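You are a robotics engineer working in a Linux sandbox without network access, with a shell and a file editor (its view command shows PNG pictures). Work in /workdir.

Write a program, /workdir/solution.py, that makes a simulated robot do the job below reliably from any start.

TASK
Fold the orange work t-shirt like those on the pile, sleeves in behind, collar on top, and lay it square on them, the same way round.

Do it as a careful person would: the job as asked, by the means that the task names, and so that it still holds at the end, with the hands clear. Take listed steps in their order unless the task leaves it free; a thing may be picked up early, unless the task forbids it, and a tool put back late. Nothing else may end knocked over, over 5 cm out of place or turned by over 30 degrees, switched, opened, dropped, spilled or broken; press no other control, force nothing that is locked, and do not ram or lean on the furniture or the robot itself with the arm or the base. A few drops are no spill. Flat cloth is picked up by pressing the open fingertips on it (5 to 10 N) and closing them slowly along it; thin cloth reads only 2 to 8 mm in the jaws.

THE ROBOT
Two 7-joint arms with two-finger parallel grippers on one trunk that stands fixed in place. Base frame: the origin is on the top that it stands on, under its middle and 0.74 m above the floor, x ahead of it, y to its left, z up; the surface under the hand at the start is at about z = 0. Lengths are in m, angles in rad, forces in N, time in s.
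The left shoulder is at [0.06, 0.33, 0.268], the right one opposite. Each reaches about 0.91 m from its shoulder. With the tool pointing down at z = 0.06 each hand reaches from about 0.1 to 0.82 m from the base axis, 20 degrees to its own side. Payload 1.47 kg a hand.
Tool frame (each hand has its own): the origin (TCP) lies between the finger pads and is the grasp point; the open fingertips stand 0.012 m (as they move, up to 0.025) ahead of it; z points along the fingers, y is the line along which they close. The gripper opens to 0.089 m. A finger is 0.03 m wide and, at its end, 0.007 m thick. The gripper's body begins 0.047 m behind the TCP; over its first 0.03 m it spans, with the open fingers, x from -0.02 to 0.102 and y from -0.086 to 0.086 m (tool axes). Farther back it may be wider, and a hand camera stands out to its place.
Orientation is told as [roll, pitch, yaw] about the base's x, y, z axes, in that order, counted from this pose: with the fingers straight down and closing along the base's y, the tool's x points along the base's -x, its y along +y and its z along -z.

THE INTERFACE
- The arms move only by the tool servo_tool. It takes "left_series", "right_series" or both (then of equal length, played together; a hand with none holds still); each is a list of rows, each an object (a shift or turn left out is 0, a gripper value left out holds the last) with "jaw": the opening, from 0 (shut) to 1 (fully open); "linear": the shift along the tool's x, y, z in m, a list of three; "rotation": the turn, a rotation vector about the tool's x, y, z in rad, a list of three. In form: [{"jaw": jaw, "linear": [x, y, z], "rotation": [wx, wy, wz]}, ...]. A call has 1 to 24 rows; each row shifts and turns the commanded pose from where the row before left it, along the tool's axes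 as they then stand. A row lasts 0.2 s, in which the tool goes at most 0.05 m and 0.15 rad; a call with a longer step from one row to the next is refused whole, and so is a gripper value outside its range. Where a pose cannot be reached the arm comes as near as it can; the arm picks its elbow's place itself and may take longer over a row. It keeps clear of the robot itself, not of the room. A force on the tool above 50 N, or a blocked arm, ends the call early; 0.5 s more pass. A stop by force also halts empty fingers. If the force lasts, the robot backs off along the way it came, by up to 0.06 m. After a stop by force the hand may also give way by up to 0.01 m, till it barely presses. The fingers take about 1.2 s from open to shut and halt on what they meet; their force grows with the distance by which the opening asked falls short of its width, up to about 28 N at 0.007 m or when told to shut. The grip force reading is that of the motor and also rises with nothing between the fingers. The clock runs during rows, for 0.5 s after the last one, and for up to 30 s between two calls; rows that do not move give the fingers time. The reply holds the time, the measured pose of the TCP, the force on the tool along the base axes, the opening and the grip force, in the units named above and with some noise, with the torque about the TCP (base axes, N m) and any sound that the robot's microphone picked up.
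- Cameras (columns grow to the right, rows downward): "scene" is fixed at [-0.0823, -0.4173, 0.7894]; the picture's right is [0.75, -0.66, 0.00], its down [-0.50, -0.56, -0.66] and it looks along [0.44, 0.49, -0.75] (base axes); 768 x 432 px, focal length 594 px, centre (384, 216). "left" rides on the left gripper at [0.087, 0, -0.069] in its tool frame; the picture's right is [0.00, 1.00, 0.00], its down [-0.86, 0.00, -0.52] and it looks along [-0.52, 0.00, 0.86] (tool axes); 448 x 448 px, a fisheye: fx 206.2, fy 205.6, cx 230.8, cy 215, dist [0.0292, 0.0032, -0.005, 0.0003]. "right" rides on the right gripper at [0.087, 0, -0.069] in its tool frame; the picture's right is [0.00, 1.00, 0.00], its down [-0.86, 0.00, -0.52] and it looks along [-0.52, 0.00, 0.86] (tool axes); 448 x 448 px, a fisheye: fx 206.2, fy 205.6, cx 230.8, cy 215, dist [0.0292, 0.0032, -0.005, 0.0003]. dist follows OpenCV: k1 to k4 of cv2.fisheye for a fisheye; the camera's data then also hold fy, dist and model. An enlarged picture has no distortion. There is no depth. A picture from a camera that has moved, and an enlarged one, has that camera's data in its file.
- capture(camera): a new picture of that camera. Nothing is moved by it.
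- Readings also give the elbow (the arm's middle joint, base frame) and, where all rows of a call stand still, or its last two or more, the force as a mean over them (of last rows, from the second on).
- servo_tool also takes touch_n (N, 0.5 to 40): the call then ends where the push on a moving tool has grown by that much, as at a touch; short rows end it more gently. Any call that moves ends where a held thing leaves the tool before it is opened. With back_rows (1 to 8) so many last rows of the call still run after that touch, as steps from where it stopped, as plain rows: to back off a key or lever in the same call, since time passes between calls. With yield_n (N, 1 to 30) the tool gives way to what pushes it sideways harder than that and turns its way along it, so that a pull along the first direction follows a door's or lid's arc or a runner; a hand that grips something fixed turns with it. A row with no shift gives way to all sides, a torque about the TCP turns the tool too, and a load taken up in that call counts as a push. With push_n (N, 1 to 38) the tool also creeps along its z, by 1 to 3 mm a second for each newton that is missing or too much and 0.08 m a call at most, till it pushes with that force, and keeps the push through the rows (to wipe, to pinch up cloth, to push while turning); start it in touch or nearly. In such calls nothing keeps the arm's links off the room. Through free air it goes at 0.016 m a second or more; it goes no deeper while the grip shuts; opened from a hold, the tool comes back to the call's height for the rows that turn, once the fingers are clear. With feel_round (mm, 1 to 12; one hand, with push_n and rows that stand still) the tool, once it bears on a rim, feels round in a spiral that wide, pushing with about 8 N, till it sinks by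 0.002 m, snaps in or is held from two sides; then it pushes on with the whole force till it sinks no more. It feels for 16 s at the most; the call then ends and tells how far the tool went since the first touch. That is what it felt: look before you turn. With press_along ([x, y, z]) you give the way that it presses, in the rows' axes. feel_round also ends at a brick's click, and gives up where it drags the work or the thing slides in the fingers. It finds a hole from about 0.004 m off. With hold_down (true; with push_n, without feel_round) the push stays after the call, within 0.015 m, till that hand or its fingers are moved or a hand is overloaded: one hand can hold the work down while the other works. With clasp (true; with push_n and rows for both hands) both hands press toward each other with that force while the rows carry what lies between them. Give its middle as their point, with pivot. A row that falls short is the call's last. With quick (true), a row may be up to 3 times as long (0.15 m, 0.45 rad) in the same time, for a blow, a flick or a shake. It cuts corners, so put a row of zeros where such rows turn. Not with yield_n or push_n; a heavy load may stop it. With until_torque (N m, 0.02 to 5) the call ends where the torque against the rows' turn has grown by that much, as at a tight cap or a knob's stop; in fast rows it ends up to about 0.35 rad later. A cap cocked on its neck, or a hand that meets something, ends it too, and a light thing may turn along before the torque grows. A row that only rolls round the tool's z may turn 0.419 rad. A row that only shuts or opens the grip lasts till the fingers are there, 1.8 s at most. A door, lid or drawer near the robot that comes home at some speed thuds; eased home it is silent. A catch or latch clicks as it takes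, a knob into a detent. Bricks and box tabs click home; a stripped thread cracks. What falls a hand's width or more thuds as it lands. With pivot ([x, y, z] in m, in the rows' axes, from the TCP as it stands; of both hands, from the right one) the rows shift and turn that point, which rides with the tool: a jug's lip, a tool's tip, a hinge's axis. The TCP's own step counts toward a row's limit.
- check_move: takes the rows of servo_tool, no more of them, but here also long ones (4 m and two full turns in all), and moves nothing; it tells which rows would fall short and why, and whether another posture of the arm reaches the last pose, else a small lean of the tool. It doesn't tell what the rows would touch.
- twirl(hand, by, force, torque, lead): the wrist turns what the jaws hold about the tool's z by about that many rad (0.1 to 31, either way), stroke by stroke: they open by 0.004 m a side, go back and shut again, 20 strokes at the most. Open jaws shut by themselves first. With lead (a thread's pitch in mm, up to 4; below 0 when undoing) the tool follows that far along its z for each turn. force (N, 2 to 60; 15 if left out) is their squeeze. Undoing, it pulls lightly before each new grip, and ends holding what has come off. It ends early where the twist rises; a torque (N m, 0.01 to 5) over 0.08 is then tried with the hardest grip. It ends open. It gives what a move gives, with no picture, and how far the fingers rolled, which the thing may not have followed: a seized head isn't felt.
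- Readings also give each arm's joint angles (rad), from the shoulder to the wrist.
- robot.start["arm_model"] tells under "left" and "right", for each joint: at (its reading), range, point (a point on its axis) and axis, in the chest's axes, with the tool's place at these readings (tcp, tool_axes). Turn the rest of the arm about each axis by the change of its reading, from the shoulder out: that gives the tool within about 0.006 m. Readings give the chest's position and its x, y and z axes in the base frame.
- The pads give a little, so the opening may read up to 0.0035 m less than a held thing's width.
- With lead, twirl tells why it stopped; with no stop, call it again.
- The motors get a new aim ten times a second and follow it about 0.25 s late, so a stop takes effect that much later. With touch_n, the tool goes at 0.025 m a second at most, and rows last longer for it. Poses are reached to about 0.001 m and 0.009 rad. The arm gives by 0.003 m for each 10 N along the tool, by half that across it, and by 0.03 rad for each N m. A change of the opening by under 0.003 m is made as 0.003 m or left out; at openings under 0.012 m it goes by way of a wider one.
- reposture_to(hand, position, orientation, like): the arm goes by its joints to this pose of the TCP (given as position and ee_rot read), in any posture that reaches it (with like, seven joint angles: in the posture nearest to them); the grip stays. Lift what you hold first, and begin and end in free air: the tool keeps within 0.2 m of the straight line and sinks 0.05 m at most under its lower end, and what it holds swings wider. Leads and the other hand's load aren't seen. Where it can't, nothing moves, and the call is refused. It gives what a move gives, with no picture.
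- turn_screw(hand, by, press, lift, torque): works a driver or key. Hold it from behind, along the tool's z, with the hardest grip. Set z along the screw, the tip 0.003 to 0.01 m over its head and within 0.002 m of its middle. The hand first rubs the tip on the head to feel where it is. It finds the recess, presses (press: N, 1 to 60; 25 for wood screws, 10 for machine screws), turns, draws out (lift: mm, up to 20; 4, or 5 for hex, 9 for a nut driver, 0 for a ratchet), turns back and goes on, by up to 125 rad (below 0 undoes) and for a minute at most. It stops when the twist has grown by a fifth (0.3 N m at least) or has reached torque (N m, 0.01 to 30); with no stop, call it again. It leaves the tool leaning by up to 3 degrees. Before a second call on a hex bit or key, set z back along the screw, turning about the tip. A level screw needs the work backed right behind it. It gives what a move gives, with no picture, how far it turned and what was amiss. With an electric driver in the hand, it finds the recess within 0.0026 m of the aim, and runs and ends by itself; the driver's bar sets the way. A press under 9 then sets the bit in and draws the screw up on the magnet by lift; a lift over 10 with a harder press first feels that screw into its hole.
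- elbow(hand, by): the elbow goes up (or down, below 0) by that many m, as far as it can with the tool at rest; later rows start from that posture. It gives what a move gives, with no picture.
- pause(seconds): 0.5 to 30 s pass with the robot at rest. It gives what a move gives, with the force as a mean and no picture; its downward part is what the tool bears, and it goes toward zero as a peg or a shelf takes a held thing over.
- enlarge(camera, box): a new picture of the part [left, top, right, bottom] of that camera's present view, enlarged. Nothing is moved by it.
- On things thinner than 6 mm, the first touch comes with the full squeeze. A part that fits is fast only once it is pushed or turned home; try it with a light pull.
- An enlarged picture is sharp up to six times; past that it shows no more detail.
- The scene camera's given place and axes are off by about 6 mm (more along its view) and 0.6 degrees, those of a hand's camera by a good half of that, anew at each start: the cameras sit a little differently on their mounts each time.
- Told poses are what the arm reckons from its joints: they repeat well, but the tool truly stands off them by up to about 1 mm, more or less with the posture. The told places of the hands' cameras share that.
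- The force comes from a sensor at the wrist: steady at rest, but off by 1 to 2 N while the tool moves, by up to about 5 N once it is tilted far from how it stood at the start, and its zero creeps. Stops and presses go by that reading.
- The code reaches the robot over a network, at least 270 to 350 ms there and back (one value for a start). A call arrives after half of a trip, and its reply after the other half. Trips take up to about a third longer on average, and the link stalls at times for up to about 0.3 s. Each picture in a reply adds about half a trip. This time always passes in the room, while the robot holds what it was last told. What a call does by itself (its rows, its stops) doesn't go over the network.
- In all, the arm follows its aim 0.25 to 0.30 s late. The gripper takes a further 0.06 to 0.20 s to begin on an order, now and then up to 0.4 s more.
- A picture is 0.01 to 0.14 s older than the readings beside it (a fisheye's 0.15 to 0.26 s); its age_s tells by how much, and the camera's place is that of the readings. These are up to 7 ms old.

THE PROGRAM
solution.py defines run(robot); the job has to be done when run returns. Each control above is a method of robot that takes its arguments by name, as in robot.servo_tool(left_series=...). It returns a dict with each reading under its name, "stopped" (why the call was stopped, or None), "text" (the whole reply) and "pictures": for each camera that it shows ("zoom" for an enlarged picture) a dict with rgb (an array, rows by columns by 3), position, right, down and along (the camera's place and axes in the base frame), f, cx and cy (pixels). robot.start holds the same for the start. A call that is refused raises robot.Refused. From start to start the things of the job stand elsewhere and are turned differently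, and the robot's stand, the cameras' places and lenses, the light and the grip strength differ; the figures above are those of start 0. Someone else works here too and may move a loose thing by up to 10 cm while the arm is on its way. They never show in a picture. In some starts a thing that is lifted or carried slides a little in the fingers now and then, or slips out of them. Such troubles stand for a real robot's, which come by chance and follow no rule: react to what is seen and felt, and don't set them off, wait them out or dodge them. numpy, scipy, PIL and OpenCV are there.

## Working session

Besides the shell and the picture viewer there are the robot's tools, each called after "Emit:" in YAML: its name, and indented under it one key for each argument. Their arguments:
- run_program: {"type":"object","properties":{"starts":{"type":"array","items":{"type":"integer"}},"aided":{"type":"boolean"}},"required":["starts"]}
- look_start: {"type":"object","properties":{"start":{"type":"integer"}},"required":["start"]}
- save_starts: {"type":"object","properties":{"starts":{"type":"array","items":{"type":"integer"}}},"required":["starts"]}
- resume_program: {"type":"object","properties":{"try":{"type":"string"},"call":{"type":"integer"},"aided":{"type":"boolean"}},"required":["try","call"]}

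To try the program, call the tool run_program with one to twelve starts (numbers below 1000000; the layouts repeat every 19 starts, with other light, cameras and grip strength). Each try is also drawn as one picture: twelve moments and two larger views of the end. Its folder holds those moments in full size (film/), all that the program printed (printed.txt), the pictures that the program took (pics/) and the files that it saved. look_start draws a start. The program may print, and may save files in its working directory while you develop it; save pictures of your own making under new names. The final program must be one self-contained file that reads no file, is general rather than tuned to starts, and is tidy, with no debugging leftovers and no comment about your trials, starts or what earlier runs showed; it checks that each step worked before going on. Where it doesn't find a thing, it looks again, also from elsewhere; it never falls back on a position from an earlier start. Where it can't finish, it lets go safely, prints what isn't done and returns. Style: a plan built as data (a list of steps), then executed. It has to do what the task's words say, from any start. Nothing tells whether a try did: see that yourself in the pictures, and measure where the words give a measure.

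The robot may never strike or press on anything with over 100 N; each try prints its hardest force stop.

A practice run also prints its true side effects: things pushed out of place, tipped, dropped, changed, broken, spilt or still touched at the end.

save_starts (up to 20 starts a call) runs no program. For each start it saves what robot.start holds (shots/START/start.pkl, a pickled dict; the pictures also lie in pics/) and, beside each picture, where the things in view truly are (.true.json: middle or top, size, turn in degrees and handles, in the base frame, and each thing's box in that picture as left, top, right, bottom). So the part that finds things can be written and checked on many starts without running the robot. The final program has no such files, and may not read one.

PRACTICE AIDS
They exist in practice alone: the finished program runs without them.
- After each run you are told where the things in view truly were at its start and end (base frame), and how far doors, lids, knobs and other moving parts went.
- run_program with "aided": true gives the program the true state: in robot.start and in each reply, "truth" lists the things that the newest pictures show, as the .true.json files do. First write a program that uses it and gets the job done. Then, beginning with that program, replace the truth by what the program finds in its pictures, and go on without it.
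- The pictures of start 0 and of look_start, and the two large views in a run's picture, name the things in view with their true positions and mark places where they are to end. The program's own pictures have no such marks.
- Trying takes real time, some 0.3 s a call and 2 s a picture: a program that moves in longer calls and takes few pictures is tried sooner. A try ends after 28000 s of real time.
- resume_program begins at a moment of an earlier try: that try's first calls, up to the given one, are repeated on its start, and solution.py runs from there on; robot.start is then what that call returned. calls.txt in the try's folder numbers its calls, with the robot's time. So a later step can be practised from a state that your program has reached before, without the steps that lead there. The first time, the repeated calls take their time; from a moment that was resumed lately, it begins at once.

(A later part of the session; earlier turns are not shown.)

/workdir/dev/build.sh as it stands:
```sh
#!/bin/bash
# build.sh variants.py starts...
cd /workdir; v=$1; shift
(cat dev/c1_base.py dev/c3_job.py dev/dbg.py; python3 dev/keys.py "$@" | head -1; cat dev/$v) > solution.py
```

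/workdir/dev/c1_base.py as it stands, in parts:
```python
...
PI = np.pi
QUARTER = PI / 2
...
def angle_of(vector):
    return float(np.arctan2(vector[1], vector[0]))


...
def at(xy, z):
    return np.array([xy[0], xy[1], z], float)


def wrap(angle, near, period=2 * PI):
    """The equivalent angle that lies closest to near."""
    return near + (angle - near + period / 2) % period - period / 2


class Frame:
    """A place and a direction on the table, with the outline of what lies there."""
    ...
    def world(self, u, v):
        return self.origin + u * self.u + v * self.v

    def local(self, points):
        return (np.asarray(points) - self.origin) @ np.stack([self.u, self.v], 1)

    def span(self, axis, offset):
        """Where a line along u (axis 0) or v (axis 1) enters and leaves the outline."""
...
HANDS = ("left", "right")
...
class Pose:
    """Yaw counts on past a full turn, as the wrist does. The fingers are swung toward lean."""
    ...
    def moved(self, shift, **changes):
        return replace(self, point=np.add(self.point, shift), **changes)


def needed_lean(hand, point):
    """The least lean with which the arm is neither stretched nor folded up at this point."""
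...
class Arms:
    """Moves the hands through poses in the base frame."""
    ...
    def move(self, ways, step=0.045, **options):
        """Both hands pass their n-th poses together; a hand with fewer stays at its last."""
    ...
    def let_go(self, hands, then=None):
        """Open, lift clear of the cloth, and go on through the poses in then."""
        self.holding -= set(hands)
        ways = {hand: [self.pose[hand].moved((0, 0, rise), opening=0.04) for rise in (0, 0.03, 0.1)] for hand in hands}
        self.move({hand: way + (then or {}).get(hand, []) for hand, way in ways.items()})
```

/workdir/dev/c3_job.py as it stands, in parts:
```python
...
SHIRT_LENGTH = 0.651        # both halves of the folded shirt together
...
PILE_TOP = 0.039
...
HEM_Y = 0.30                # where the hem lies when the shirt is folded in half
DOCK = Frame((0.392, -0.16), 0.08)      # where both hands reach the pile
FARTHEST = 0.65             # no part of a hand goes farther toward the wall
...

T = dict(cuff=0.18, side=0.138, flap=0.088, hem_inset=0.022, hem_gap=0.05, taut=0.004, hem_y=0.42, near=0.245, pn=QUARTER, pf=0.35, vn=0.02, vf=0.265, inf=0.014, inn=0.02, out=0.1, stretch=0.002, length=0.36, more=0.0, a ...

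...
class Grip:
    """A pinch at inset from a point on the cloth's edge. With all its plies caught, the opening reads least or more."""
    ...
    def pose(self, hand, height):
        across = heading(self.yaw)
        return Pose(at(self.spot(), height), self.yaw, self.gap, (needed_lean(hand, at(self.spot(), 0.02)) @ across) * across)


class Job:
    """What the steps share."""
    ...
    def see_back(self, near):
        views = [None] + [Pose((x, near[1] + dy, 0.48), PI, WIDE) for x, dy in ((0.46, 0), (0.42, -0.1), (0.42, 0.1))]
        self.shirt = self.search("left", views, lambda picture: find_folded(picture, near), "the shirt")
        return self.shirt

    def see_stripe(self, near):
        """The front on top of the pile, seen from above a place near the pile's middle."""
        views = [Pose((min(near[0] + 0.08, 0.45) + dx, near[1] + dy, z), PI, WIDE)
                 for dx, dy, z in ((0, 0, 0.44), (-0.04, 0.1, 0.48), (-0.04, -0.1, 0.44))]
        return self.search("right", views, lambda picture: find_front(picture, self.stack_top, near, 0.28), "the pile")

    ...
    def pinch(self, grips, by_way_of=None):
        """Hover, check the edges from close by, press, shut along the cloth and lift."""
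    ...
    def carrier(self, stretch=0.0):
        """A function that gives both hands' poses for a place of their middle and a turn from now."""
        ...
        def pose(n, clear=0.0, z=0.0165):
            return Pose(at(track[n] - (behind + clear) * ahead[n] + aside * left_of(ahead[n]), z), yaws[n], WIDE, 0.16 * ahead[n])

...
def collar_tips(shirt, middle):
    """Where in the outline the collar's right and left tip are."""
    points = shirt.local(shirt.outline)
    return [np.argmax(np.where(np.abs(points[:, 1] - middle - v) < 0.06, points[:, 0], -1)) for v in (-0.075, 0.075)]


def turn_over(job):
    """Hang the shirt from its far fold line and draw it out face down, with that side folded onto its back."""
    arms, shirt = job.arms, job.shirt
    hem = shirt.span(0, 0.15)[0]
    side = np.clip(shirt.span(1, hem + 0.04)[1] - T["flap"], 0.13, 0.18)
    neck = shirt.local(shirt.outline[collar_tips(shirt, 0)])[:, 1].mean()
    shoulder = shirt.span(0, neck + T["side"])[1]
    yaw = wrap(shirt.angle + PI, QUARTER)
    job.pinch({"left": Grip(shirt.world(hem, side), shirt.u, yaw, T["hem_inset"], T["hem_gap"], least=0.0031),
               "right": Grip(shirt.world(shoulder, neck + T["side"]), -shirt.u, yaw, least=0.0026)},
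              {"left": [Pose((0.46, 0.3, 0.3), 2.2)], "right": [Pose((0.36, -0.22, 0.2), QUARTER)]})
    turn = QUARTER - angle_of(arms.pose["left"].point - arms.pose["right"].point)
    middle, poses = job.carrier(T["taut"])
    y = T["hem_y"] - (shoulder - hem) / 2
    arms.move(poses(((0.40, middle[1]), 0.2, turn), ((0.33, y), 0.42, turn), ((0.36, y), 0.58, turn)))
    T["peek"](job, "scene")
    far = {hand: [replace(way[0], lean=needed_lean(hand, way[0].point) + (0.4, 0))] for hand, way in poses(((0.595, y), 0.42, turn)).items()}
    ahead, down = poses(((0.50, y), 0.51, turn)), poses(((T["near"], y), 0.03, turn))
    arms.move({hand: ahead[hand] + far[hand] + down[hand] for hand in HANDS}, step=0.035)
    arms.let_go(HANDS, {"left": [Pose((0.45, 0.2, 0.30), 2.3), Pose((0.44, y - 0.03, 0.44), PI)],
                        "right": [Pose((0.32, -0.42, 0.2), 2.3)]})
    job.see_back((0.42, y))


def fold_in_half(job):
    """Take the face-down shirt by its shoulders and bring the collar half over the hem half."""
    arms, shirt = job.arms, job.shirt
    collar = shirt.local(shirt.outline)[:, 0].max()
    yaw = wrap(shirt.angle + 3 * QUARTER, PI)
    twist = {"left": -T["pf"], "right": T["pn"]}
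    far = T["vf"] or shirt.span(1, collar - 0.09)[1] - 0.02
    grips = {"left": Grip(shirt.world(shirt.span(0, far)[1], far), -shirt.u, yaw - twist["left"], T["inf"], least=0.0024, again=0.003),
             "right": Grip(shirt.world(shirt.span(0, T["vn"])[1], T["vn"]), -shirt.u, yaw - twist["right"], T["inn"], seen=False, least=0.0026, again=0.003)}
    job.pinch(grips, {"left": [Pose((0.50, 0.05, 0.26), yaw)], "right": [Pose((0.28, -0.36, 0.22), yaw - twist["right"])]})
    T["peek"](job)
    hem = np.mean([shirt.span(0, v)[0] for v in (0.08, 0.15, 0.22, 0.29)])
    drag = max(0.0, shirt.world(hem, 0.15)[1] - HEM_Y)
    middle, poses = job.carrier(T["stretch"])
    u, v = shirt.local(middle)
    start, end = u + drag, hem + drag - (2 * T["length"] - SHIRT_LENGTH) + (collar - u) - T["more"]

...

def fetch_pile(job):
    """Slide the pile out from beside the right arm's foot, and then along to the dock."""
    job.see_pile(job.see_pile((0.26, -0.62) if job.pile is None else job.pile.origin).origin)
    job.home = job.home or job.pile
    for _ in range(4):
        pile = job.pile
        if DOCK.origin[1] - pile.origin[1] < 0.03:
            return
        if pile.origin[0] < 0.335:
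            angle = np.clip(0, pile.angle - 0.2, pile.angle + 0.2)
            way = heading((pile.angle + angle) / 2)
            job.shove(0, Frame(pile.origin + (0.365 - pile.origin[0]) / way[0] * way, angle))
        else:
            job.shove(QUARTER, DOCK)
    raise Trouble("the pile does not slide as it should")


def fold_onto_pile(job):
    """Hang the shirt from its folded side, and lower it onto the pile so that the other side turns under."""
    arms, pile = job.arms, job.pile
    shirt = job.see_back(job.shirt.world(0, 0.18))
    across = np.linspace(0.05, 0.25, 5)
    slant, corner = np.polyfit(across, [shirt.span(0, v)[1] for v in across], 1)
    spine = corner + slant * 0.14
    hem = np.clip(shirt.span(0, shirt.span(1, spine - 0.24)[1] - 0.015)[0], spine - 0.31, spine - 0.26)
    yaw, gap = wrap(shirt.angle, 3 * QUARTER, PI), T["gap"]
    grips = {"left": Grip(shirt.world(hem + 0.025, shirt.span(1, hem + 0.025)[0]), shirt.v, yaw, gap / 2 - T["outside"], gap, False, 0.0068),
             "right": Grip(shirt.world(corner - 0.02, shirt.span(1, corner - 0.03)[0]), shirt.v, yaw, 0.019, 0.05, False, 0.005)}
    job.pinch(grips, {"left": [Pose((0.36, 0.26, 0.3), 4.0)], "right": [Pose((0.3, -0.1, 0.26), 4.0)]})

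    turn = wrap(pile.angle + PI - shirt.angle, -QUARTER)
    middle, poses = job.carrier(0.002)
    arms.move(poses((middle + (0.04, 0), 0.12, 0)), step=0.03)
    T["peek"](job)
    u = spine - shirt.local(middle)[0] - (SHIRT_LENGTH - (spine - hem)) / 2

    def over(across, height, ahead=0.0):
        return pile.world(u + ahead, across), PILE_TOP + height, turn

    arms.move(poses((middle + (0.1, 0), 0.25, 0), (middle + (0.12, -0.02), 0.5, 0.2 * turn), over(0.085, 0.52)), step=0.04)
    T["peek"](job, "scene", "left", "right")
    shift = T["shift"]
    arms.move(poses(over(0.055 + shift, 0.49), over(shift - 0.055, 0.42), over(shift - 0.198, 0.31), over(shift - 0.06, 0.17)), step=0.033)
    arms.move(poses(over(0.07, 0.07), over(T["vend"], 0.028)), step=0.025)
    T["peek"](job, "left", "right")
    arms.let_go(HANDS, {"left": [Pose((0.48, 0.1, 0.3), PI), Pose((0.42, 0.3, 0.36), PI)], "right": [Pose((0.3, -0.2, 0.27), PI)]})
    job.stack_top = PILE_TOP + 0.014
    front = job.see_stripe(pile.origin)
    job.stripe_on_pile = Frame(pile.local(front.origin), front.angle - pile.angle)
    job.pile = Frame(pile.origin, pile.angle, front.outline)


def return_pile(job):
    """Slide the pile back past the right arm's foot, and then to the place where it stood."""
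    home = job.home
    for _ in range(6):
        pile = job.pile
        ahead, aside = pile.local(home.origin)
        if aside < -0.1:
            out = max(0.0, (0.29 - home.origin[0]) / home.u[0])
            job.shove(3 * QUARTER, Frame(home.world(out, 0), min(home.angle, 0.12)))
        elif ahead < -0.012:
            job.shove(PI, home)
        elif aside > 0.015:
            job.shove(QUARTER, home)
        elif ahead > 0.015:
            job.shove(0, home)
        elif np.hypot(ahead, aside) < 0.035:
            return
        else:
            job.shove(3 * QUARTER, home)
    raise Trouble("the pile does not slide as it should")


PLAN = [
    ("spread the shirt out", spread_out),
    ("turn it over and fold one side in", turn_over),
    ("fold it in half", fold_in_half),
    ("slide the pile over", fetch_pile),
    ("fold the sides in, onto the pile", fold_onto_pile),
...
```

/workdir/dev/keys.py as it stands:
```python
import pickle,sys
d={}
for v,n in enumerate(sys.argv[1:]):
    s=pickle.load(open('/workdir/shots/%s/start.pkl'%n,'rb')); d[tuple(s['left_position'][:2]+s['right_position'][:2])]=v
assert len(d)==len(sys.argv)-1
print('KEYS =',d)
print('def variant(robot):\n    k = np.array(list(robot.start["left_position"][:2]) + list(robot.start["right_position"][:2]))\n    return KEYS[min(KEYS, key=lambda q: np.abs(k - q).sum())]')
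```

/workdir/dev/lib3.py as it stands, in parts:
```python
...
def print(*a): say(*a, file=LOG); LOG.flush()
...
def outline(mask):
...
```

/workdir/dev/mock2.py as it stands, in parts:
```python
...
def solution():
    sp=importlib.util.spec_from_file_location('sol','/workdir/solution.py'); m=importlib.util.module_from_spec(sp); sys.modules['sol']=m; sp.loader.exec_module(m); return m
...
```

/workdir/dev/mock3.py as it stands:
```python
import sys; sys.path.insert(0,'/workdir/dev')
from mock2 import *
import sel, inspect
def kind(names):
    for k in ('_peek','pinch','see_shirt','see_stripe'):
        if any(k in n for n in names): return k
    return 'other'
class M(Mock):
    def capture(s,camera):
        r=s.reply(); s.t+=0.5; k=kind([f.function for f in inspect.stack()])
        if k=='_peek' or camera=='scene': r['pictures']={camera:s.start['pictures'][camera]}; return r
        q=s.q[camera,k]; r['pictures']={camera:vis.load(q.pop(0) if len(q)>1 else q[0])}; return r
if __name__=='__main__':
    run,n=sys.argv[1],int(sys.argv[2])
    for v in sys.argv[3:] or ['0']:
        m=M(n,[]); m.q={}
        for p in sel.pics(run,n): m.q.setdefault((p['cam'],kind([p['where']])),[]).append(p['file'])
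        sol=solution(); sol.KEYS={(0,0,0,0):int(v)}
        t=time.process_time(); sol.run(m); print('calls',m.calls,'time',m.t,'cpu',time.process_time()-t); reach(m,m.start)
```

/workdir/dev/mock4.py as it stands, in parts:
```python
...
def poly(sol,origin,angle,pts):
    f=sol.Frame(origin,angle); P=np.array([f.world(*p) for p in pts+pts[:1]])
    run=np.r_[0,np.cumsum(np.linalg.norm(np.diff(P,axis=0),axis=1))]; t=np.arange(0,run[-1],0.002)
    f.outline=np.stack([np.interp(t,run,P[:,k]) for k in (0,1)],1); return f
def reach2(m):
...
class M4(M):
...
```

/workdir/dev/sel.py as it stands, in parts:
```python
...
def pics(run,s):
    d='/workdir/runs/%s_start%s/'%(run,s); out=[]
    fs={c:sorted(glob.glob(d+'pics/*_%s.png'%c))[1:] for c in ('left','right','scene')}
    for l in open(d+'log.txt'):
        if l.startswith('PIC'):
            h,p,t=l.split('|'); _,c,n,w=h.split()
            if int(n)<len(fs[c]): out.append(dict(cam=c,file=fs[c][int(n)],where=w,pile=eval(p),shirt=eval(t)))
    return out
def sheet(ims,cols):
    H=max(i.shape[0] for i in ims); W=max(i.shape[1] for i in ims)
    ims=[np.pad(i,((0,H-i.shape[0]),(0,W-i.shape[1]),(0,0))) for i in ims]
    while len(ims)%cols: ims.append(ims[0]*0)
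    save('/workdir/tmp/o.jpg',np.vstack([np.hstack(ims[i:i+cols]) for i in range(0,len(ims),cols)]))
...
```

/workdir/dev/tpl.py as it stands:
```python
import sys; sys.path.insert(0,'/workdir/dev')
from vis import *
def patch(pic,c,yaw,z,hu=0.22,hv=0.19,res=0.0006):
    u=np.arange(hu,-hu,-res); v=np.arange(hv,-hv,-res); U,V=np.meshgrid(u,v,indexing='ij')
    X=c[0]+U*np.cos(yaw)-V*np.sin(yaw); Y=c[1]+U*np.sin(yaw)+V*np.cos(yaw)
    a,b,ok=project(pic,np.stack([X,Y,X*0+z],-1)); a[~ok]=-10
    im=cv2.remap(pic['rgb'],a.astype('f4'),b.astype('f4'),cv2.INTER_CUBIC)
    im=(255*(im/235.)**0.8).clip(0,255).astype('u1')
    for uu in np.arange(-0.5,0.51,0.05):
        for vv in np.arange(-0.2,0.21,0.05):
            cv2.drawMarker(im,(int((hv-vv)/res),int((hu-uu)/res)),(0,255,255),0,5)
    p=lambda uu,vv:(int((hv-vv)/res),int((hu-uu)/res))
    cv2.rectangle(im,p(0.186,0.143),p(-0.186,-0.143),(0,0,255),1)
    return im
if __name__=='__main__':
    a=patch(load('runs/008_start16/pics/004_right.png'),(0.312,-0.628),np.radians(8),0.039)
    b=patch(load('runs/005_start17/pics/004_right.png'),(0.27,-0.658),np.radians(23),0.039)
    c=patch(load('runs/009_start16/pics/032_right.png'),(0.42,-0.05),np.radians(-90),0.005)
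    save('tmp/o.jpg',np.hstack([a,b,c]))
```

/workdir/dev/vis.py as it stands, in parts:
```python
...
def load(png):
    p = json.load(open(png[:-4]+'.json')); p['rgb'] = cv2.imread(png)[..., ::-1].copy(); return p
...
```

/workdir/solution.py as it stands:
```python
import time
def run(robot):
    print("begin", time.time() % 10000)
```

```bash
cd /workdir && python3 - <<'EOF'
s=open('dev/c3_job.py').read()
a=s.index('T = dict('); b=s.index('\n',a)
s=s[:a]+'''T = dict(cuff=0.18, side=0.152, flap=0.09, hem_inset=0.022, hem_gap=0.05, taut=0.004, hem_y=0.42, near=0.19, slant=0.05, far_z=0.47,
         width=0.278, give=0.024, arc=0.75, mode="collar", how="u", vn=0.025, inn=0.02, gapn=0.045, stretch=0.003, length=0.36, apex=0.2, back=0.015, pitch=0.0,
         spine_v=0.025, spine_in=0.018, spine_gap=0.045, land=(0.22, 0.33), end_z=0.03, top_gap=0.06, top_in=0.026)'''+s[b:]
s=s.replace('DOCK = Frame((0.392, -0.16), 0.08)','DOCK = Frame((0.375, -0.17), 0.04)')
a=s.index('def turn_over'); b=s.index('def fetch_pile')
s=s[:a]+'''def turn_over(job):
    """Hang the shirt from its far fold line and draw it out face down, with that side folded onto its back."""
    arms, shirt = job.arms, job.shirt
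    hem = shirt.span(0, 0.15)[0]
    side = np.clip(shirt.span(1, hem + 0.04)[1] - T["flap"], 0.13, 0.18)
    neck = shirt.local(shirt.outline[collar_tips(shirt, 0)])[:, 1].mean()
    shoulder = shirt.span(0, neck + T["side"])[1]
    yaw = wrap(shirt.angle + PI, QUARTER)
    job.pinch({"left": Grip(shirt.world(hem, side), shirt.u, yaw, T["hem_inset"], T["hem_gap"], least=0.0031),
               "right": Grip(shirt.world(shoulder, neck + T["side"]), -shirt.u, yaw, least=0.0026)},
              {"left": [Pose((0.46, 0.3, 0.3), 2.2)], "right": [Pose((0.36, -0.22, 0.2), QUARTER)]})
    turn = QUARTER - T["slant"] - angle_of(arms.pose["left"].point - arms.pose["right"].point)
    middle, poses = job.carrier(T["taut"])
    y = T["hem_y"] - (shoulder - hem) / 2
    arms.move(poses(((0.40, middle[1]), 0.2, turn), ((0.33, y), 0.42, turn), ((0.36, y), 0.58, turn)))
    far = leaning(poses(((0.60, y), T["far_z"], turn)), (0.4, 0))
    ahead, down = poses(((0.52, y), 0.54, turn)), poses(((T["near"], y), 0.03, turn))
    arms.move({hand: ahead[hand] + far[hand] + down[hand] for hand in HANDS}, step=0.035)
    arms.let_go(HANDS, {"left": [Pose((0.42, 0.25, 0.30), 2.3), Pose((0.44, y - 0.03, 0.44), PI)],
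                        "right": [Pose((0.32, -0.42, 0.25), 2.0)]})
    job.see_back((0.40, y))


def leaning(ways, lean):
    return {hand: [replace(pose, lean=needed_lean(hand, pose.point) + lean) for pose in way] for hand, way in ways.items()}


def fold_far_side(job):
    """Take the far side by the hem and the sleeve, and lay it onto the back."""
    arms, shirt = job.arms, job.shirt
    points = shirt.local(shirt.outline)
    along = {"left": shirt.span(0, 0.33)[0] + 0.024, "right": points[np.argmax(points @ (0.5, 1)), 0] - 0.025}
    yaw = wrap(shirt.angle + PI, QUARTER)
    job.pinch({hand: Grip(shirt.world(u, shirt.span(1, u)[1]), -shirt.v, yaw, least=0.0026) for hand, u in along.items()},
              {"left": [Pose((0.46, 0.3, 0.3), 2.2)], "right": [Pose((0.42, -0.22, 0.22), QUARTER)]})
    T["peek"](job)
    ways = {}
    for hand in HANDS:
        u, v = shirt.local(arms.pose[hand].point[:2])
        u += 0.002 if hand == "right" else -0.002
        end = 2 * T["width"] - v + T["give"]
        top = 0.025 + T["arc"] * (v - 0.02 - T["width"])
        ways[hand] = [Pose(at(shirt.world(u, v + share * (end - v)), z), yaw) for share, z in ((0.4, top), (0.6, top), (0.9, 0.05), (1, 0.038))]
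    arms.move(ways, step=0.02)
    T["peek"](job)
    y = shirt.origin[1]
    arms.let_go(HANDS, {"left": [Pose((0.42, 0.25, 0.30), 2.3), Pose((0.42, y, 0.44), PI)], "right": [Pose((0.32, -0.42, 0.25), 2.3)]})
    job.see_back((0.34, y))


def breadth(shirt, *along):
    return np.mean([shirt.span(1, u) for u in along], 0)


def fold_collar(job):
    """Take the face-down shirt by its shoulders and bring the collar half over the hem half."""
    arms, shirt = job.arms, job.shirt
    collar = shirt.local(shirt.outline)[:, 0].max()
    near, far = breadth(shirt, collar - 0.07, collar - 0.09)
    if T["how"] == "u":
        yaw = wrap(shirt.angle + 3 * QUARTER, PI)
        grips = {hand: Grip(shirt.world(shirt.span(0, v)[1], v), -shirt.u, yaw, T["inn"], T["gapn"], seen=False, least=0.0024, again=0.003)
                 for hand, v in (("left", far - T["vn"]), ("right", near + T["vn"]))}
    else:
        yaw = wrap(shirt.angle + PI, QUARTER)
        grips = {hand: Grip(shirt.world(shirt.span(0, v + way * 0.02)[1] - 0.022, v), way * shirt.v, yaw, T["inn"], T["gapn"], seen=False, least=0.0024, again=0.003)
                 for hand, v, way in (("left", far, -1), ("right", near, 1))}
    job.pinch(grips, {"left": [Pose((0.48, 0.05, 0.26), yaw)], "right": [Pose((0.26, -0.34, 0.22), yaw)]})
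    T["peek"](job)
    hem = np.mean([shirt.span(0, v)[0] for v in (0.12, 0.14, 0.16)])
    drag = max(0.0, shirt.world(hem, 0.14)[1] - HEM_Y)
    middle, poses = job.carrier(T["stretch"])
    u, v = shirt.local(middle)
    start, end = u + drag, hem + drag - (2 * T["length"] - SHIRT_LENGTH) + (collar - u)

    def stations(*shares):
        ways = poses(*[(shirt.world(start + share * (end - start), v), z, 0) for share, z, _ in shares])
        return {hand: [replace(pose, lean=needed_lean(hand, pose.point) + swing * T["pitch"] * shirt.u) for pose, (_, _, swing) in zip(way, shares)]
                for hand, way in ways.items()}

    if drag > 0.01:
        arms.move(stations((0, 0.055, 0)), step=0.03)
    arms.move(stations((0.12, 0.09, 0), (0.42, T["apex"], 0), (0.6, T["apex"], 0), (0.93, 0.075, 1), (1, 0.045, 1), (1 - T["back"], 0.04, 1)), step=0.035)
    T["peek"](job)
    arms.let_go(HANDS, {"left": [Pose((0.48, 0.3, 0.26), PI), Pose((0.42, 0.17, 0.44), PI)],
                        "right": [Pose((0.24, 0.0, 0.22), yaw), Pose((0.42, -0.25, 0.3), PI)]})
    job.see_back((0.34, 0.17))


def fold_hem(job):
    """Bring the hem half over the back."""
    arms, shirt = job.arms, job.shirt
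    collar = shirt.local(shirt.outline)[:, 0].max()
    hem = np.mean([shirt.span(0, v)[0] for v in (0.12, 0.14, 0.16)])
    near, far = breadth(shirt, hem + 0.04, hem + 0.06)
    yaw = wrap(shirt.angle + 3 * QUARTER, PI)
    grips = {hand: Grip(shirt.world(shirt.span(0, v)[0], v), shirt.u, yaw, T["inn"], T["gapn"], seen=False, least=0.0024, again=0.003)
             for hand, v in (("left", far - T["vn"]), ("right", near + T["vn"]))}
    job.pinch(grips, {"left": [Pose((0.50, 0.3, 0.26), yaw)], "right": [Pose((0.24, 0.0, 0.22), yaw)]})
    T["peek"](job)
    middle, poses = job.carrier(T["stretch"])
    start, v = shirt.local(middle)
    end = 2 * (collar - T["length"]) - start - T["give"]
    arms.move(poses(*[(shirt.world(start + share * (end - start), v), z, 0) for share, z in ((0.12, 0.09), (0.42, T["apex"] - 0.02), (0.6, T["apex"] - 0.02), (0.93, 0.075), (1, 0.045))]), step=0.035)
    T["peek"](job)
    arms.let_go(HANDS, {"left": [Pose((0.48, -0.1, 0.26), PI), Pose((0.42, -0.08, 0.42), PI)], "right": [Pose((0.28, -0.45, 0.25), PI)]})
    shirt = job.see_back((0.34, -0.15))
    v = breadth(shirt, -0.1, 0).mean()
    job.pinch({"left": Grip(shirt.world(shirt.span(0, v)[0], v), shirt.u, wrap(shirt.angle + 3 * QUARTER, PI), 0.018, 0.045, least=0.0026)})
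    held = arms.pose["left"]
    way = -shirt.u * (0.01 - shirt.outline[:, 1].min())
    arms.move({"left": [held.moved(at(way, -0.012), lean=None), held.moved(at(way, -0.025), lean=None)]}, step=0.035)
    arms.let_go(["left"], {"left": [Pose((0.42, 0.17, 0.44), PI)]})
    job.see_back((0.34, 0.17))


def fold_in_half(job):
    (fold_collar if T["mode"] == "collar" else fold_hem)(job)


'''+s[b:]
a=s.index('def fold_onto_pile'); b=s.index('def return_pile')
s=s[:a]+'''def fold_onto_pile(job):
    """Hang the folded shirt from one end and draw it onto the pile."""
    arms, pile = job.arms, job.pile
    shirt = job.see_back(job.shirt.world(0, 0.14))
    points = shirt.local(shirt.outline)
    spine = T["mode"] == "collar"
    top, bottom = points[:, 0].max(), points[:, 0].min()
    near, far = breadth(shirt, top - 0.05 - 0.03 * (not spine), top - 0.1)
    yaw = wrap(shirt.angle + 3 * QUARTER, PI)
    inset, gap = (T["spine_in"], T["spine_gap"]) if spine else (T["top_in"], T["top_gap"])
    grips = {hand: Grip(shirt.world(shirt.span(0, v)[1], v), -shirt.u, yaw, inset, gap, seen=False, least=0.004 if spine else 0.006, again=0.003)
             for hand, v in (("left", near + T["spine_v"]), ("right", far - T["spine_v"]))}
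    job.pinch(grips, {"left": [Pose((0.24, 0.15, 0.3), yaw)], "right": [Pose((0.48, -0.1, 0.26), yaw)]})
    T["peek"](job)
    turn = wrap(pile.angle + (PI if spine else 0) - shirt.angle, -QUARTER) if spine else wrap(pile.angle + PI - shirt.angle, -QUARTER)
    middle, poses = job.carrier(0.003)
    u, v = shirt.local(middle) - ((top + bottom) / 2, breadth(shirt, -0.1, 0, 0.1).mean())
    way = -1 if spine else 1

    def over(along, height):
        return pile.world(along, -v), PILE_TOP + height, turn

    arms.move(poses((middle + (0, 0.04), 0.14, 0), (middle + (0.02, 0.12), 0.33, 0), (middle + (0.04, 0.1), 0.45, 0)), step=0.04)
    T["peek"](job, "scene", "left", "right")
    if spine:
        arms.move(poses(over(0.1, 0.41)), step=0.04)
        ways = leaning(poses(over(T["land"][0], 0.39), over(*T["land"])), (0.3, 0))
    else:
        arms.move(poses(over(-0.1, 0.39)), step=0.04)
        ways = poses(over(-0.18, 0.37), over(-0.19, 0.32))
    arms.move(ways, step=0.03)
    T["peek"](job, "scene")
    arms.move(poses(over(way * (u - gap / 2 + 0.004), T["end_z"])), step=0.03)
    T["peek"](job, "left", "right")
    arms.let_go(HANDS, {"left": [Pose((0.40, 0.1, 0.3), 2.3), Pose((0.42, 0.3, 0.36), PI)], "right": [Pose((0.36, -0.3, 0.27), 2.3)]})
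    job.stack_top = PILE_TOP + 0.014
    front = job.see_stripe(pile.origin)
    job.stripe_on_pile = Frame(pile.local(front.origin), front.angle - pile.angle)
    job.pile = Frame(pile.origin, pile.angle, front.outline)


'''+s[b:]
s=s.replace('''    ("fold it in half", fold_in_half),''','''    ("fold the other side in", fold_far_side),
    ("fold it in half", fold_in_half),''')
s=s.replace('turn = wrap(pile.angle + (PI if spine else 0) - shirt.angle, -QUARTER) if spine else wrap(pile.angle + PI - shirt.angle, -QUARTER)','turn = wrap(pile.angle + PI - shirt.angle, -QUARTER)')
open('dev/c4_job.py','w').write(s)
EOF
sed -i 's/c3_job/c4_job/' dev/build.sh; cat dev/mock2.py | head -70
```

```text
import sys,os,pickle,glob,time,importlib.util,numpy as np
sys.path.insert(0,'/workdir/dev'); os.chdir('/workdir/tmp')
import kin, vis
from scipy.spatial.transform import Rotation as Rot
class Refused(Exception): pass
class Mock:
    Refused=Refused
    def __init__(s,n,pics):
        s.start=pickle.load(open('/workdir/shots/%d/start.pkl'%n,'rb')); s.r=dict(s.start); s.pics=list(pics); s.t=0
        s.P={h:(np.array(s.r[h+'_position']),Rot.from_euler('xyz',s.r[h+'_ee_rot']).as_matrix()@kin.DOWN) for h in ('left','right')}; s.calls=0; s.trace=[]
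    def reply(s):
        r=dict(s.r); r['time']=s.t; r['text']=''; r['stopped']=None; r.pop('truth',None)
        for h,(p,R) in s.P.items(): r[h+'_position']=p.round(4).tolist(); r[h+'_ee_rot']=Rot.from_matrix(R@kin.DOWN).as_euler('xyz').tolist()
        return r
    def servo_tool(s,left_series=None,right_series=None,**kw):
        n=0
        if left_series and right_series: assert len(left_series)==len(right_series)
        for i in range(len(left_series or right_series)):
          for h,rows in (('left',left_series),('right',right_series)):
            if not rows: continue
            assert 1<=len(rows)<=24; n=len(rows); w=rows[i]
            p,R=s.P[h]; l=np.array(w.get('linear',(0,0,0))); v=np.array(w.get('rotation',(0,0,0)))
            assert np.linalg.norm(l)<=0.05 and np.linalg.norm(v)<=0.15,(l,v)
            s.P[h]=(p+R@l,R@Rot.from_rotvec(v).as_matrix())
            if 'jaw' in w:
                assert 0<=w['jaw']<=1
                s.r[h+'_width']=max(w['jaw']*0.0887,0.0035); s.r[h+'_grip_force']=28 if w['jaw']==0 else 0
          s.trace.append((s.calls,dict(s.P)))
        s.t+=0.2*n+0.85; s.calls+=1; return s.reply()
    def capture(s,camera):
        r=s.reply(); s.t+=0.5
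        import inspect
        if camera=='scene' or any(f.function=='_peek' for f in inspect.stack()): r['pictures']={camera:s.start['pictures'][camera]}; return r
        r['pictures']={camera:vis.load(s.pics.pop(0))}
        return r
    def pause(s,**k): return s.reply()
def solution():
    sp=importlib.util.spec_from_file_location('sol','/workdir/solution.py'); m=importlib.util.module_from_spec(sp); sys.modules['sol']=m; sp.loader.exec_module(m); return m
def reach(m,start,verbose=True):
    arms={h:kin.Arm(h,start) for h in ('left','right')}; q={h:np.array(start[h+'_joint angles']) for h in arms}; bad={}
    for c,P in m.trace:
        for h,(p,R) in P.items():
            q[h],e=arms[h].ik(p,R,q[h])
            far=max((p+R@np.array(o))[0] for o in [(0.125,0,-0.07),(0,0.086,-0.06),(0,-0.086,-0.06),(0.102,0.03,-0.05),(0.102,-0.03,-0.05)])
            if e>0.003 or far>0.648 or abs(q[h][6])>5.9: bad.setdefault((c,h),[]).append((p.round(2).tolist(),round(e,3),round(far,3),round(q[h][6],1)))
    for k,v in bad.items(): print('  REACH',k,len(v),max(v,key=lambda t:t[1]+t[2]))
if __name__=='__main__':
    n=int(sys.argv[1]); d='/workdir/runs/014_start%d/pics/'%n
    L=sorted(glob.glob(d+'*_left.png'))[1:]; R=sorted(glob.glob(d+'*_right.png'))[1:]
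    seq=[L[0],L[0],L[1],L[2],L[3],L[3],L[3],L[5],R[0],R[0],R[2],R[3],L[5],L[5]]+R[4:]+R[-1:]*6
    m=Mock(n,seq); sol=solution()
    if len(sys.argv)>2: sol.KEYS={(0,0,0,0):int(sys.argv[2])}
    else: sol.KEYS={(0,0,0,0):0}
    t=time.process_time(); sol.run(m); print('calls',m.calls,'time',m.t,'cpu',time.process_time()-t); reach(m,m.start)
```

```bash
cd /workdir && cat > dev/mock5.py <<'EOF'
# geometry-only mock: stage 1 from a recorded run, later views synthetic
import sys; sys.path.insert(0,'/workdir/dev')
from mock4 import *
if __name__=='__main__':
    run,n='020',5; out={}
    for v in sys.argv[1:] or ['0']:
        m=M4(n,[]); m.q={}; m.names={}
        for p in sel.pics(run,n): m.q.setdefault((p['cam'],kind([p['where']])),[]).append(p['file'])
        sol=solution(); sol.KEYS={(0,0,0,0):int(v)}; sol.share_of_cloth=lambda *a,**k:0.5; T=sol.T
        def folded(pic,near):
            st=[f.function for f in inspect.stack()]; a=-np.pi/2-T['slant']; F=sol.Frame((T['near'],T['hem_y']-0.31),a)
            if 'turn_over' in st: return poly(sol,F.origin,a,[(-0.31,0),(0.335,0),(0.36,0.07),(0.34,0.14),(0.36,0.21),(0.27,0.42),(0.09,0.42),(0.09,0.385),(-0.31,0.385)])
            if 'fold_far_side' in st: return poly(sol,F.origin,a,[(-0.31,0),(0.335,0),(0.36,0.07),(0.34,0.14),(0.36,0.21),(0.335,0.28),(-0.31,0.28)])
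            P=[(-0.18,0),(0.155,0),(0.18,0.07),(0.16,0.14),(0.18,0.21),(0.155,0.28),(-0.18,0.28)]
            if T['mode']=='collar': return poly(sol,F.world((F.origin[1]-0.19),0),a,[(-u,v) for u,v in P[::-1]])
            return poly(sol,F.world(0.18 if near[1]<0 else F.origin[1]-0.19,0),a,P)
        sol.find_folded=folded
        sol.Arms.width=lambda s,h:0.009
        sp=sol.Job.see_pile
        def see_pile(s,near):
            sp(s,(0.3,-0.6)) if s.pile is None else None
            s.pile=sol.Frame(near if s.home else (0.307,-0.7),0.0); s.pile.outline=np.zeros((3,2)); return s.pile
        sol.Job.see_pile=see_pile; sol.Job.see_stripe=lambda s,near:poly(sol,near,0,[(0,0),(1,0),(1,1)])
        sol.run(m); print('calls',m.calls,'time',m.t); reach2(m); out[v]=(m.trace,m.names)
    pickle.dump(out,open('/workdir/tmp/traces.pkl','wb'))
EOF
cat > dev/v24.py <<'EOF'
PLAN.pop()
H = dict(mode="hem", hem_y=0.33, near=0.20, slant=0.0)
VARIANTS = [
 dict(),
 dict(how="v"),
 dict(**H),
 dict(inn=0.016, gapn=0.04, vn=0.035, arc=0.55),
 dict(how="v", pitch=0.5, inn=0.016, gapn=0.04, far_z=0.49),
 dict(top_gap=0.07, top_in=0.031, length=0.35, **H),
 dict(inn=0.024, gapn=0.055, vn=0.02, apex=0.14, far_z=0.49, spine_v=0.035),
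 dict(how="v", pitch=0.3, apex=0.15, land=(0.2, 0.36), arc=0.95),
 dict(top_gap=0.06, length=0.34, vn=0.04, **H),
 dict(hem_y=0.36, vn=0.02, spine_v=0.018, arc=0.95),
 dict(apex=0.26, stretch=0.006, near=0.205, far_z=0.455),
 dict(top_gap=0.075, top_in=0.033, length=0.355, **H),
]
EOF
dev/build.sh v24.py 4 5 8 10 11 13 7 18 2 9 3 17 && timeout 550 python3 dev/mock5.py 0 2 4 2>&1 | cut -c1-220
```

```text
variant 0 {}
calls 52 time 174.90000000000003
  REACH (17, 'turn_over', 'left') 1 ([0.61, 0.4, 0.47], (0.0), (0.648), (-1.7), (0.47))
  REACH (20, 'pinch/fold_far_side', 'left') 3 ([0.57, 0.38, 0.14], (0.0), (0.659), (-1.7), (0.41))
  REACH (20, 'pinch/fold_far_side', 'right') 3 ([0.58, -0.15, 0.14], (0.0), (0.667), (2.0), (0.41))
  REACH (21, 'press_and_shut/pinch/fold_far_side', 'left') 5 ([0.57, 0.38, 0.02], (0.0), (0.659), (-1.8), (0.41))
  REACH (21, 'press_and_shut/pinch/fold_far_side', 'right') 5 ([0.58, -0.15, 0.06], (0.0), (0.667), (2.0), (0.41))
  REACH (22, 'press_and_shut/pinch/fold_far_side', 'left') 8 ([0.57, 0.38, 0.02], (0.0), (0.659), (-1.8), (0.41))
  REACH (22, 'press_and_shut/pinch/fold_far_side', 'right') 8 ([0.58, -0.15, 0.02], (0.0), (0.667), (2.0), (0.41))
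  REACH (23, 'fold_far_side', 'left') 1 ([0.56, 0.38, 0.06], (0.0), (0.648), (-1.7), (0.41))
  REACH (23, 'fold_far_side', 'right') 1 ([0.57, -0.15, 0.06], (0.0), (0.652), (2.0), (0.41))
  REACH (25, 'pinch/fold_collar/fold_in_half', 'left') 2 ([0.44, -0.15, 0.17], (0.0), (0.568), (1.1), (0.09))
  REACH (25, 'pinch/fold_collar/fold_in_half', 'right') 2 ([0.22, -0.25, 0.16], (0.0), (0.35), (0.6), (0.09))
  REACH (28, 'fold_collar/fold_in_half', 'left') 3 ([0.43, -0.28, 0.05], (0.0), (0.547), (1.2), (0.1))
  REACH (28, 'fold_collar/fold_in_half', 'right') 3 ([0.19, -0.27, 0.05], (0.0), (0.334), (0.4), (0.1))
  REACH (29, 'fold_collar/fold_in_half', 'left') 1 ([0.43, -0.31, 0.07], (0.0), (0.544), (1.2), (0.1))
  REACH (29, 'fold_collar/fold_in_half', 'right') 1 ([0.19, -0.3, 0.07], (0.0), (0.333), (0.4), (0.1))
  REACH (46, 'fold_onto_pile', 'left') 6 ([0.39, 0.01, 0.45], (0.0), (0.466), (-0.3), (0.09))
  REACH (46, 'fold_onto_pile', 'right') 6 ([0.48, 0.04, 0.45], (0.0), (0.586), (1.0), (0.1))
  REACH (47, 'fold_onto_pile', 'right') 3 ([0.6, -0.29, 0.37], (0.0), (0.659), (1.7), (0.14))
variant 2 {'mode': 'hem', 'hem_y': 0.33, 'near': 0.2, 'slant': 0.0}
calls 55 time 185.14999999999998
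  REACH (20, 'pinch/fold_far_side', 'right') 4 ([0.6, -0.22, 0.09], (0.0), (0.69), (1.9), (0.41))
  REACH (20, 'pinch/fold_far_side', 'left') 3 ([0.57, 0.31, 0.14], (0.0), (0.655), (-1.5), (0.41))
  REACH (21, 'press_and_shut/pinch/fold_far_side', 'left') 5 ([0.57, 0.31, 0.06], (0.0), (0.655), (-1.6), (0.41))
  REACH (21, 'press_and_shut/pinch/fold_far_side', 'right') 5 ([0.6, -0.22, 0.06], (0.0), (0.69), (1.9), (0.41))
  REACH (22, 'press_and_shut/pinch/fold_far_side', 'left') 8 ([0.57, 0.31, 0.02], (0.0), (0.655), (-1.6), (0.41))
  REACH (22, 'press_and_shut/pinch/fold_far_side', 'right') 8 ([0.6, -0.22, 0.02], (0.0), (0.69), (1.9), (0.41))
  REACH (23, 'fold_far_side', 'right') 2 ([0.59, -0.22, 0.06], (0.0), (0.675), (1.9), (0.41))
  REACH (29, 'let_go/fold_hem/fold_in_half', 'left') 1 ([0.47, -0.2, 0.18], (0.0), (0.589), (1.1), (0.1))
  REACH (29, 'let_go/fold_hem/fold_in_half', 'right') 1 ([0.24, -0.31, 0.18], (0.0), (0.374), (0.1), (0.1))
  REACH (49, 'fold_onto_pile', 'left') 10 ([0.26, 0.14, 0.45], (0.0), (0.387), (0.3), (0.1))
  REACH (49, 'fold_onto_pile', 'right') 10 ([0.48, 0.12, 0.45], (0.0), (0.583), (0.9), (0.1))
variant 4 {'how': 'v', 'pitch': 0.5, 'inn': 0.016, 'gapn': 0.04, 'far_z': 0.49}
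calls 53 time 178.55000000000004
  REACH (20, 'pinch/fold_far_side', 'left') 3 ([0.57, 0.38, 0.14], (0.0), (0.659), (-1.7), (0.41))
  REACH (20, 'pinch/fold_far_side', 'right') 3 ([0.58, -0.15, 0.14], (0.0), (0.667), (2.0), (0.41))
  REACH (21, 'press_and_shut/pinch/fold_far_side', 'left') 5 ([0.57, 0.38, 0.03], (0.0), (0.659), (-1.8), (0.41))
  REACH (21, 'press_and_shut/pinch/fold_far_side', 'right') 5 ([0.58, -0.15, 0.06], (0.0), (0.667), (2.0), (0.41))
  REACH (22, 'press_and_shut/pinch/fold_far_side', 'left') 8 ([0.57, 0.38, 0.02], (0.0), (0.659), (-1.8), (0.41))
  REACH (22, 'press_and_shut/pinch/fold_far_side', 'right') 8 ([0.58, -0.15, 0.02], (0.0), (0.667), (2.0), (0.41))
  REACH (23, 'fold_far_side', 'left') 1 ([0.56, 0.38, 0.06], (0.0), (0.648), (-1.7), (0.41))
  REACH (23, 'fold_far_side', 'right') 1 ([0.57, -0.15, 0.06], (0.0), (0.652), (2.0), (0.41))
  REACH (25, 'pinch/fold_collar/fold_in_half', 'left') 4 ([0.44, -0.19, 0.16], (0.0), (0.53), (-0.5), (0.08))
  REACH (25, 'pinch/fold_collar/fold_in_half', 'right') 4 ([0.2, -0.23, 0.15], (0.0), (0.287), (2.0), (0.08))
  REACH (26, 'press_and_shut/pinch/fold_collar/fold_in_half', 'left') 5 ([0.44, -0.22, 0.06], (0.0), (0.523), (-0.4), (0.08))
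  REACH (26, 'press_and_shut/pinch/fold_collar/fold_in_half', 'right') 5 ([0.19, -0.21, 0.06], (0.0), (0.276), (2.2), (0.08))
  REACH (27, 'press_and_shut/pinch/fold_collar/fold_in_half', 'left') 8 ([0.44, -0.22, 0.02], (0.0), (0.523), (-0.4), (0.08))
  REACH (27, 'press_and_shut/pinch/fold_collar/fold_in_half', 'right') 8 ([0.19, -0.21, 0.02], (0.0), (0.276), (2.2), (0.08))
  REACH (28, 'fold_collar/fold_in_half', 'left') 4 ([0.44, -0.25, 0.05], (0.0), (0.521), (-0.4), (0.07))
  REACH (28, 'fold_collar/fold_in_half', 'right') 4 ([0.18, -0.32, 0.06], (0.0), (0.291), (1.6), (0.06))
  REACH (29, 'fold_collar/fold_in_half', 'left') 13 ([0.45, 0.03, 0.2], (0.0), (0.539), (-0.9), (0.08))
  REACH (29, 'fold_collar/fold_in_half', 'right') 13 ([0.2, 0.04, 0.2], (0.0), (0.286), (2.5), (0.08))
  REACH (30, 'fold_collar/fold_in_half', 'left') 12 ([0.47, 0.32, 0.04], (0.0), (0.555), (-2.3), (0.08))
  REACH (30, 'fold_collar/fold_in_half', 'right') 12 ([0.21, 0.34, 0.05], (0.069), (0.302), (3.0), (0.08))
  REACH (31, 'let_go/fold_collar/fold_in_half', 'left') 7 ([0.47, 0.31, 0.04], (0.0), (0.555), (-2.3), (0.08))
  REACH (31, 'let_go/fold_collar/fold_in_half', 'right') 7 ([0.21, 0.33, 0.14], (0.07), (0.301), (3.0), (0.08))
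  REACH (35, 'shove/fetch_pile', 'right') 2 ([0.09, -0.7, 0.02], (0.041), (0.087), (2.5), (0.88))
  REACH (36, 'shove/fetch_pile', 'right') 3 ([0.09, -0.7, 0.02], (0.043), (0.089), (2.5), (0.88))
  REACH (47, 'fold_onto_pile', 'left') 6 ([0.39, 0.01, 0.45], (0.0), (0.466), (-0.3), (0.09))
  REACH (47, 'fold_onto_pile', 'right') 6 ([0.48, 0.04, 0.45], (0.0), (0.586), (1.6), (0.1))
  REACH (48, 'fold_onto_pile', 'right') 3 ([0.6, -0.29, 0.37], (0.0), (0.659), (2.4), (0.14))
  REACH (50, 'let_go/fold_onto_pile', 'right') 2 ([0.23, -0.29, 0.13], (0.0), (0.328), (3.0), (0.13))
```

```bash
cd /workdir && python3 - <<'EOF'
import sys; sys.path.insert(0,'dev')
from sel import *
ims=[]
for s in (4,7,9,18):
    p=load('shots/%d/pics/000_scene.png'%s); im=p['rgb'].copy()
    pos=np.array(p['position']); R=np.array([p['right'],p['down'],p['along']])
    for x,c in ((0.63,(255,0,0)),(0.68,(0,255,0)),(0.73,(0,0,255))):
        for y in np.arange(-0.6,1.2,0.03):
            q=R@(np.array([x,y,0])-pos); cv2.circle(im,(int(p['cx']+p['f']*q[0]/q[2]),int(p['cy']+p['f']*q[1]/q[2])),1,c,-1)
    ims.append(im)
sheet(ims,2)
EOF
```

```text
(no output)
```

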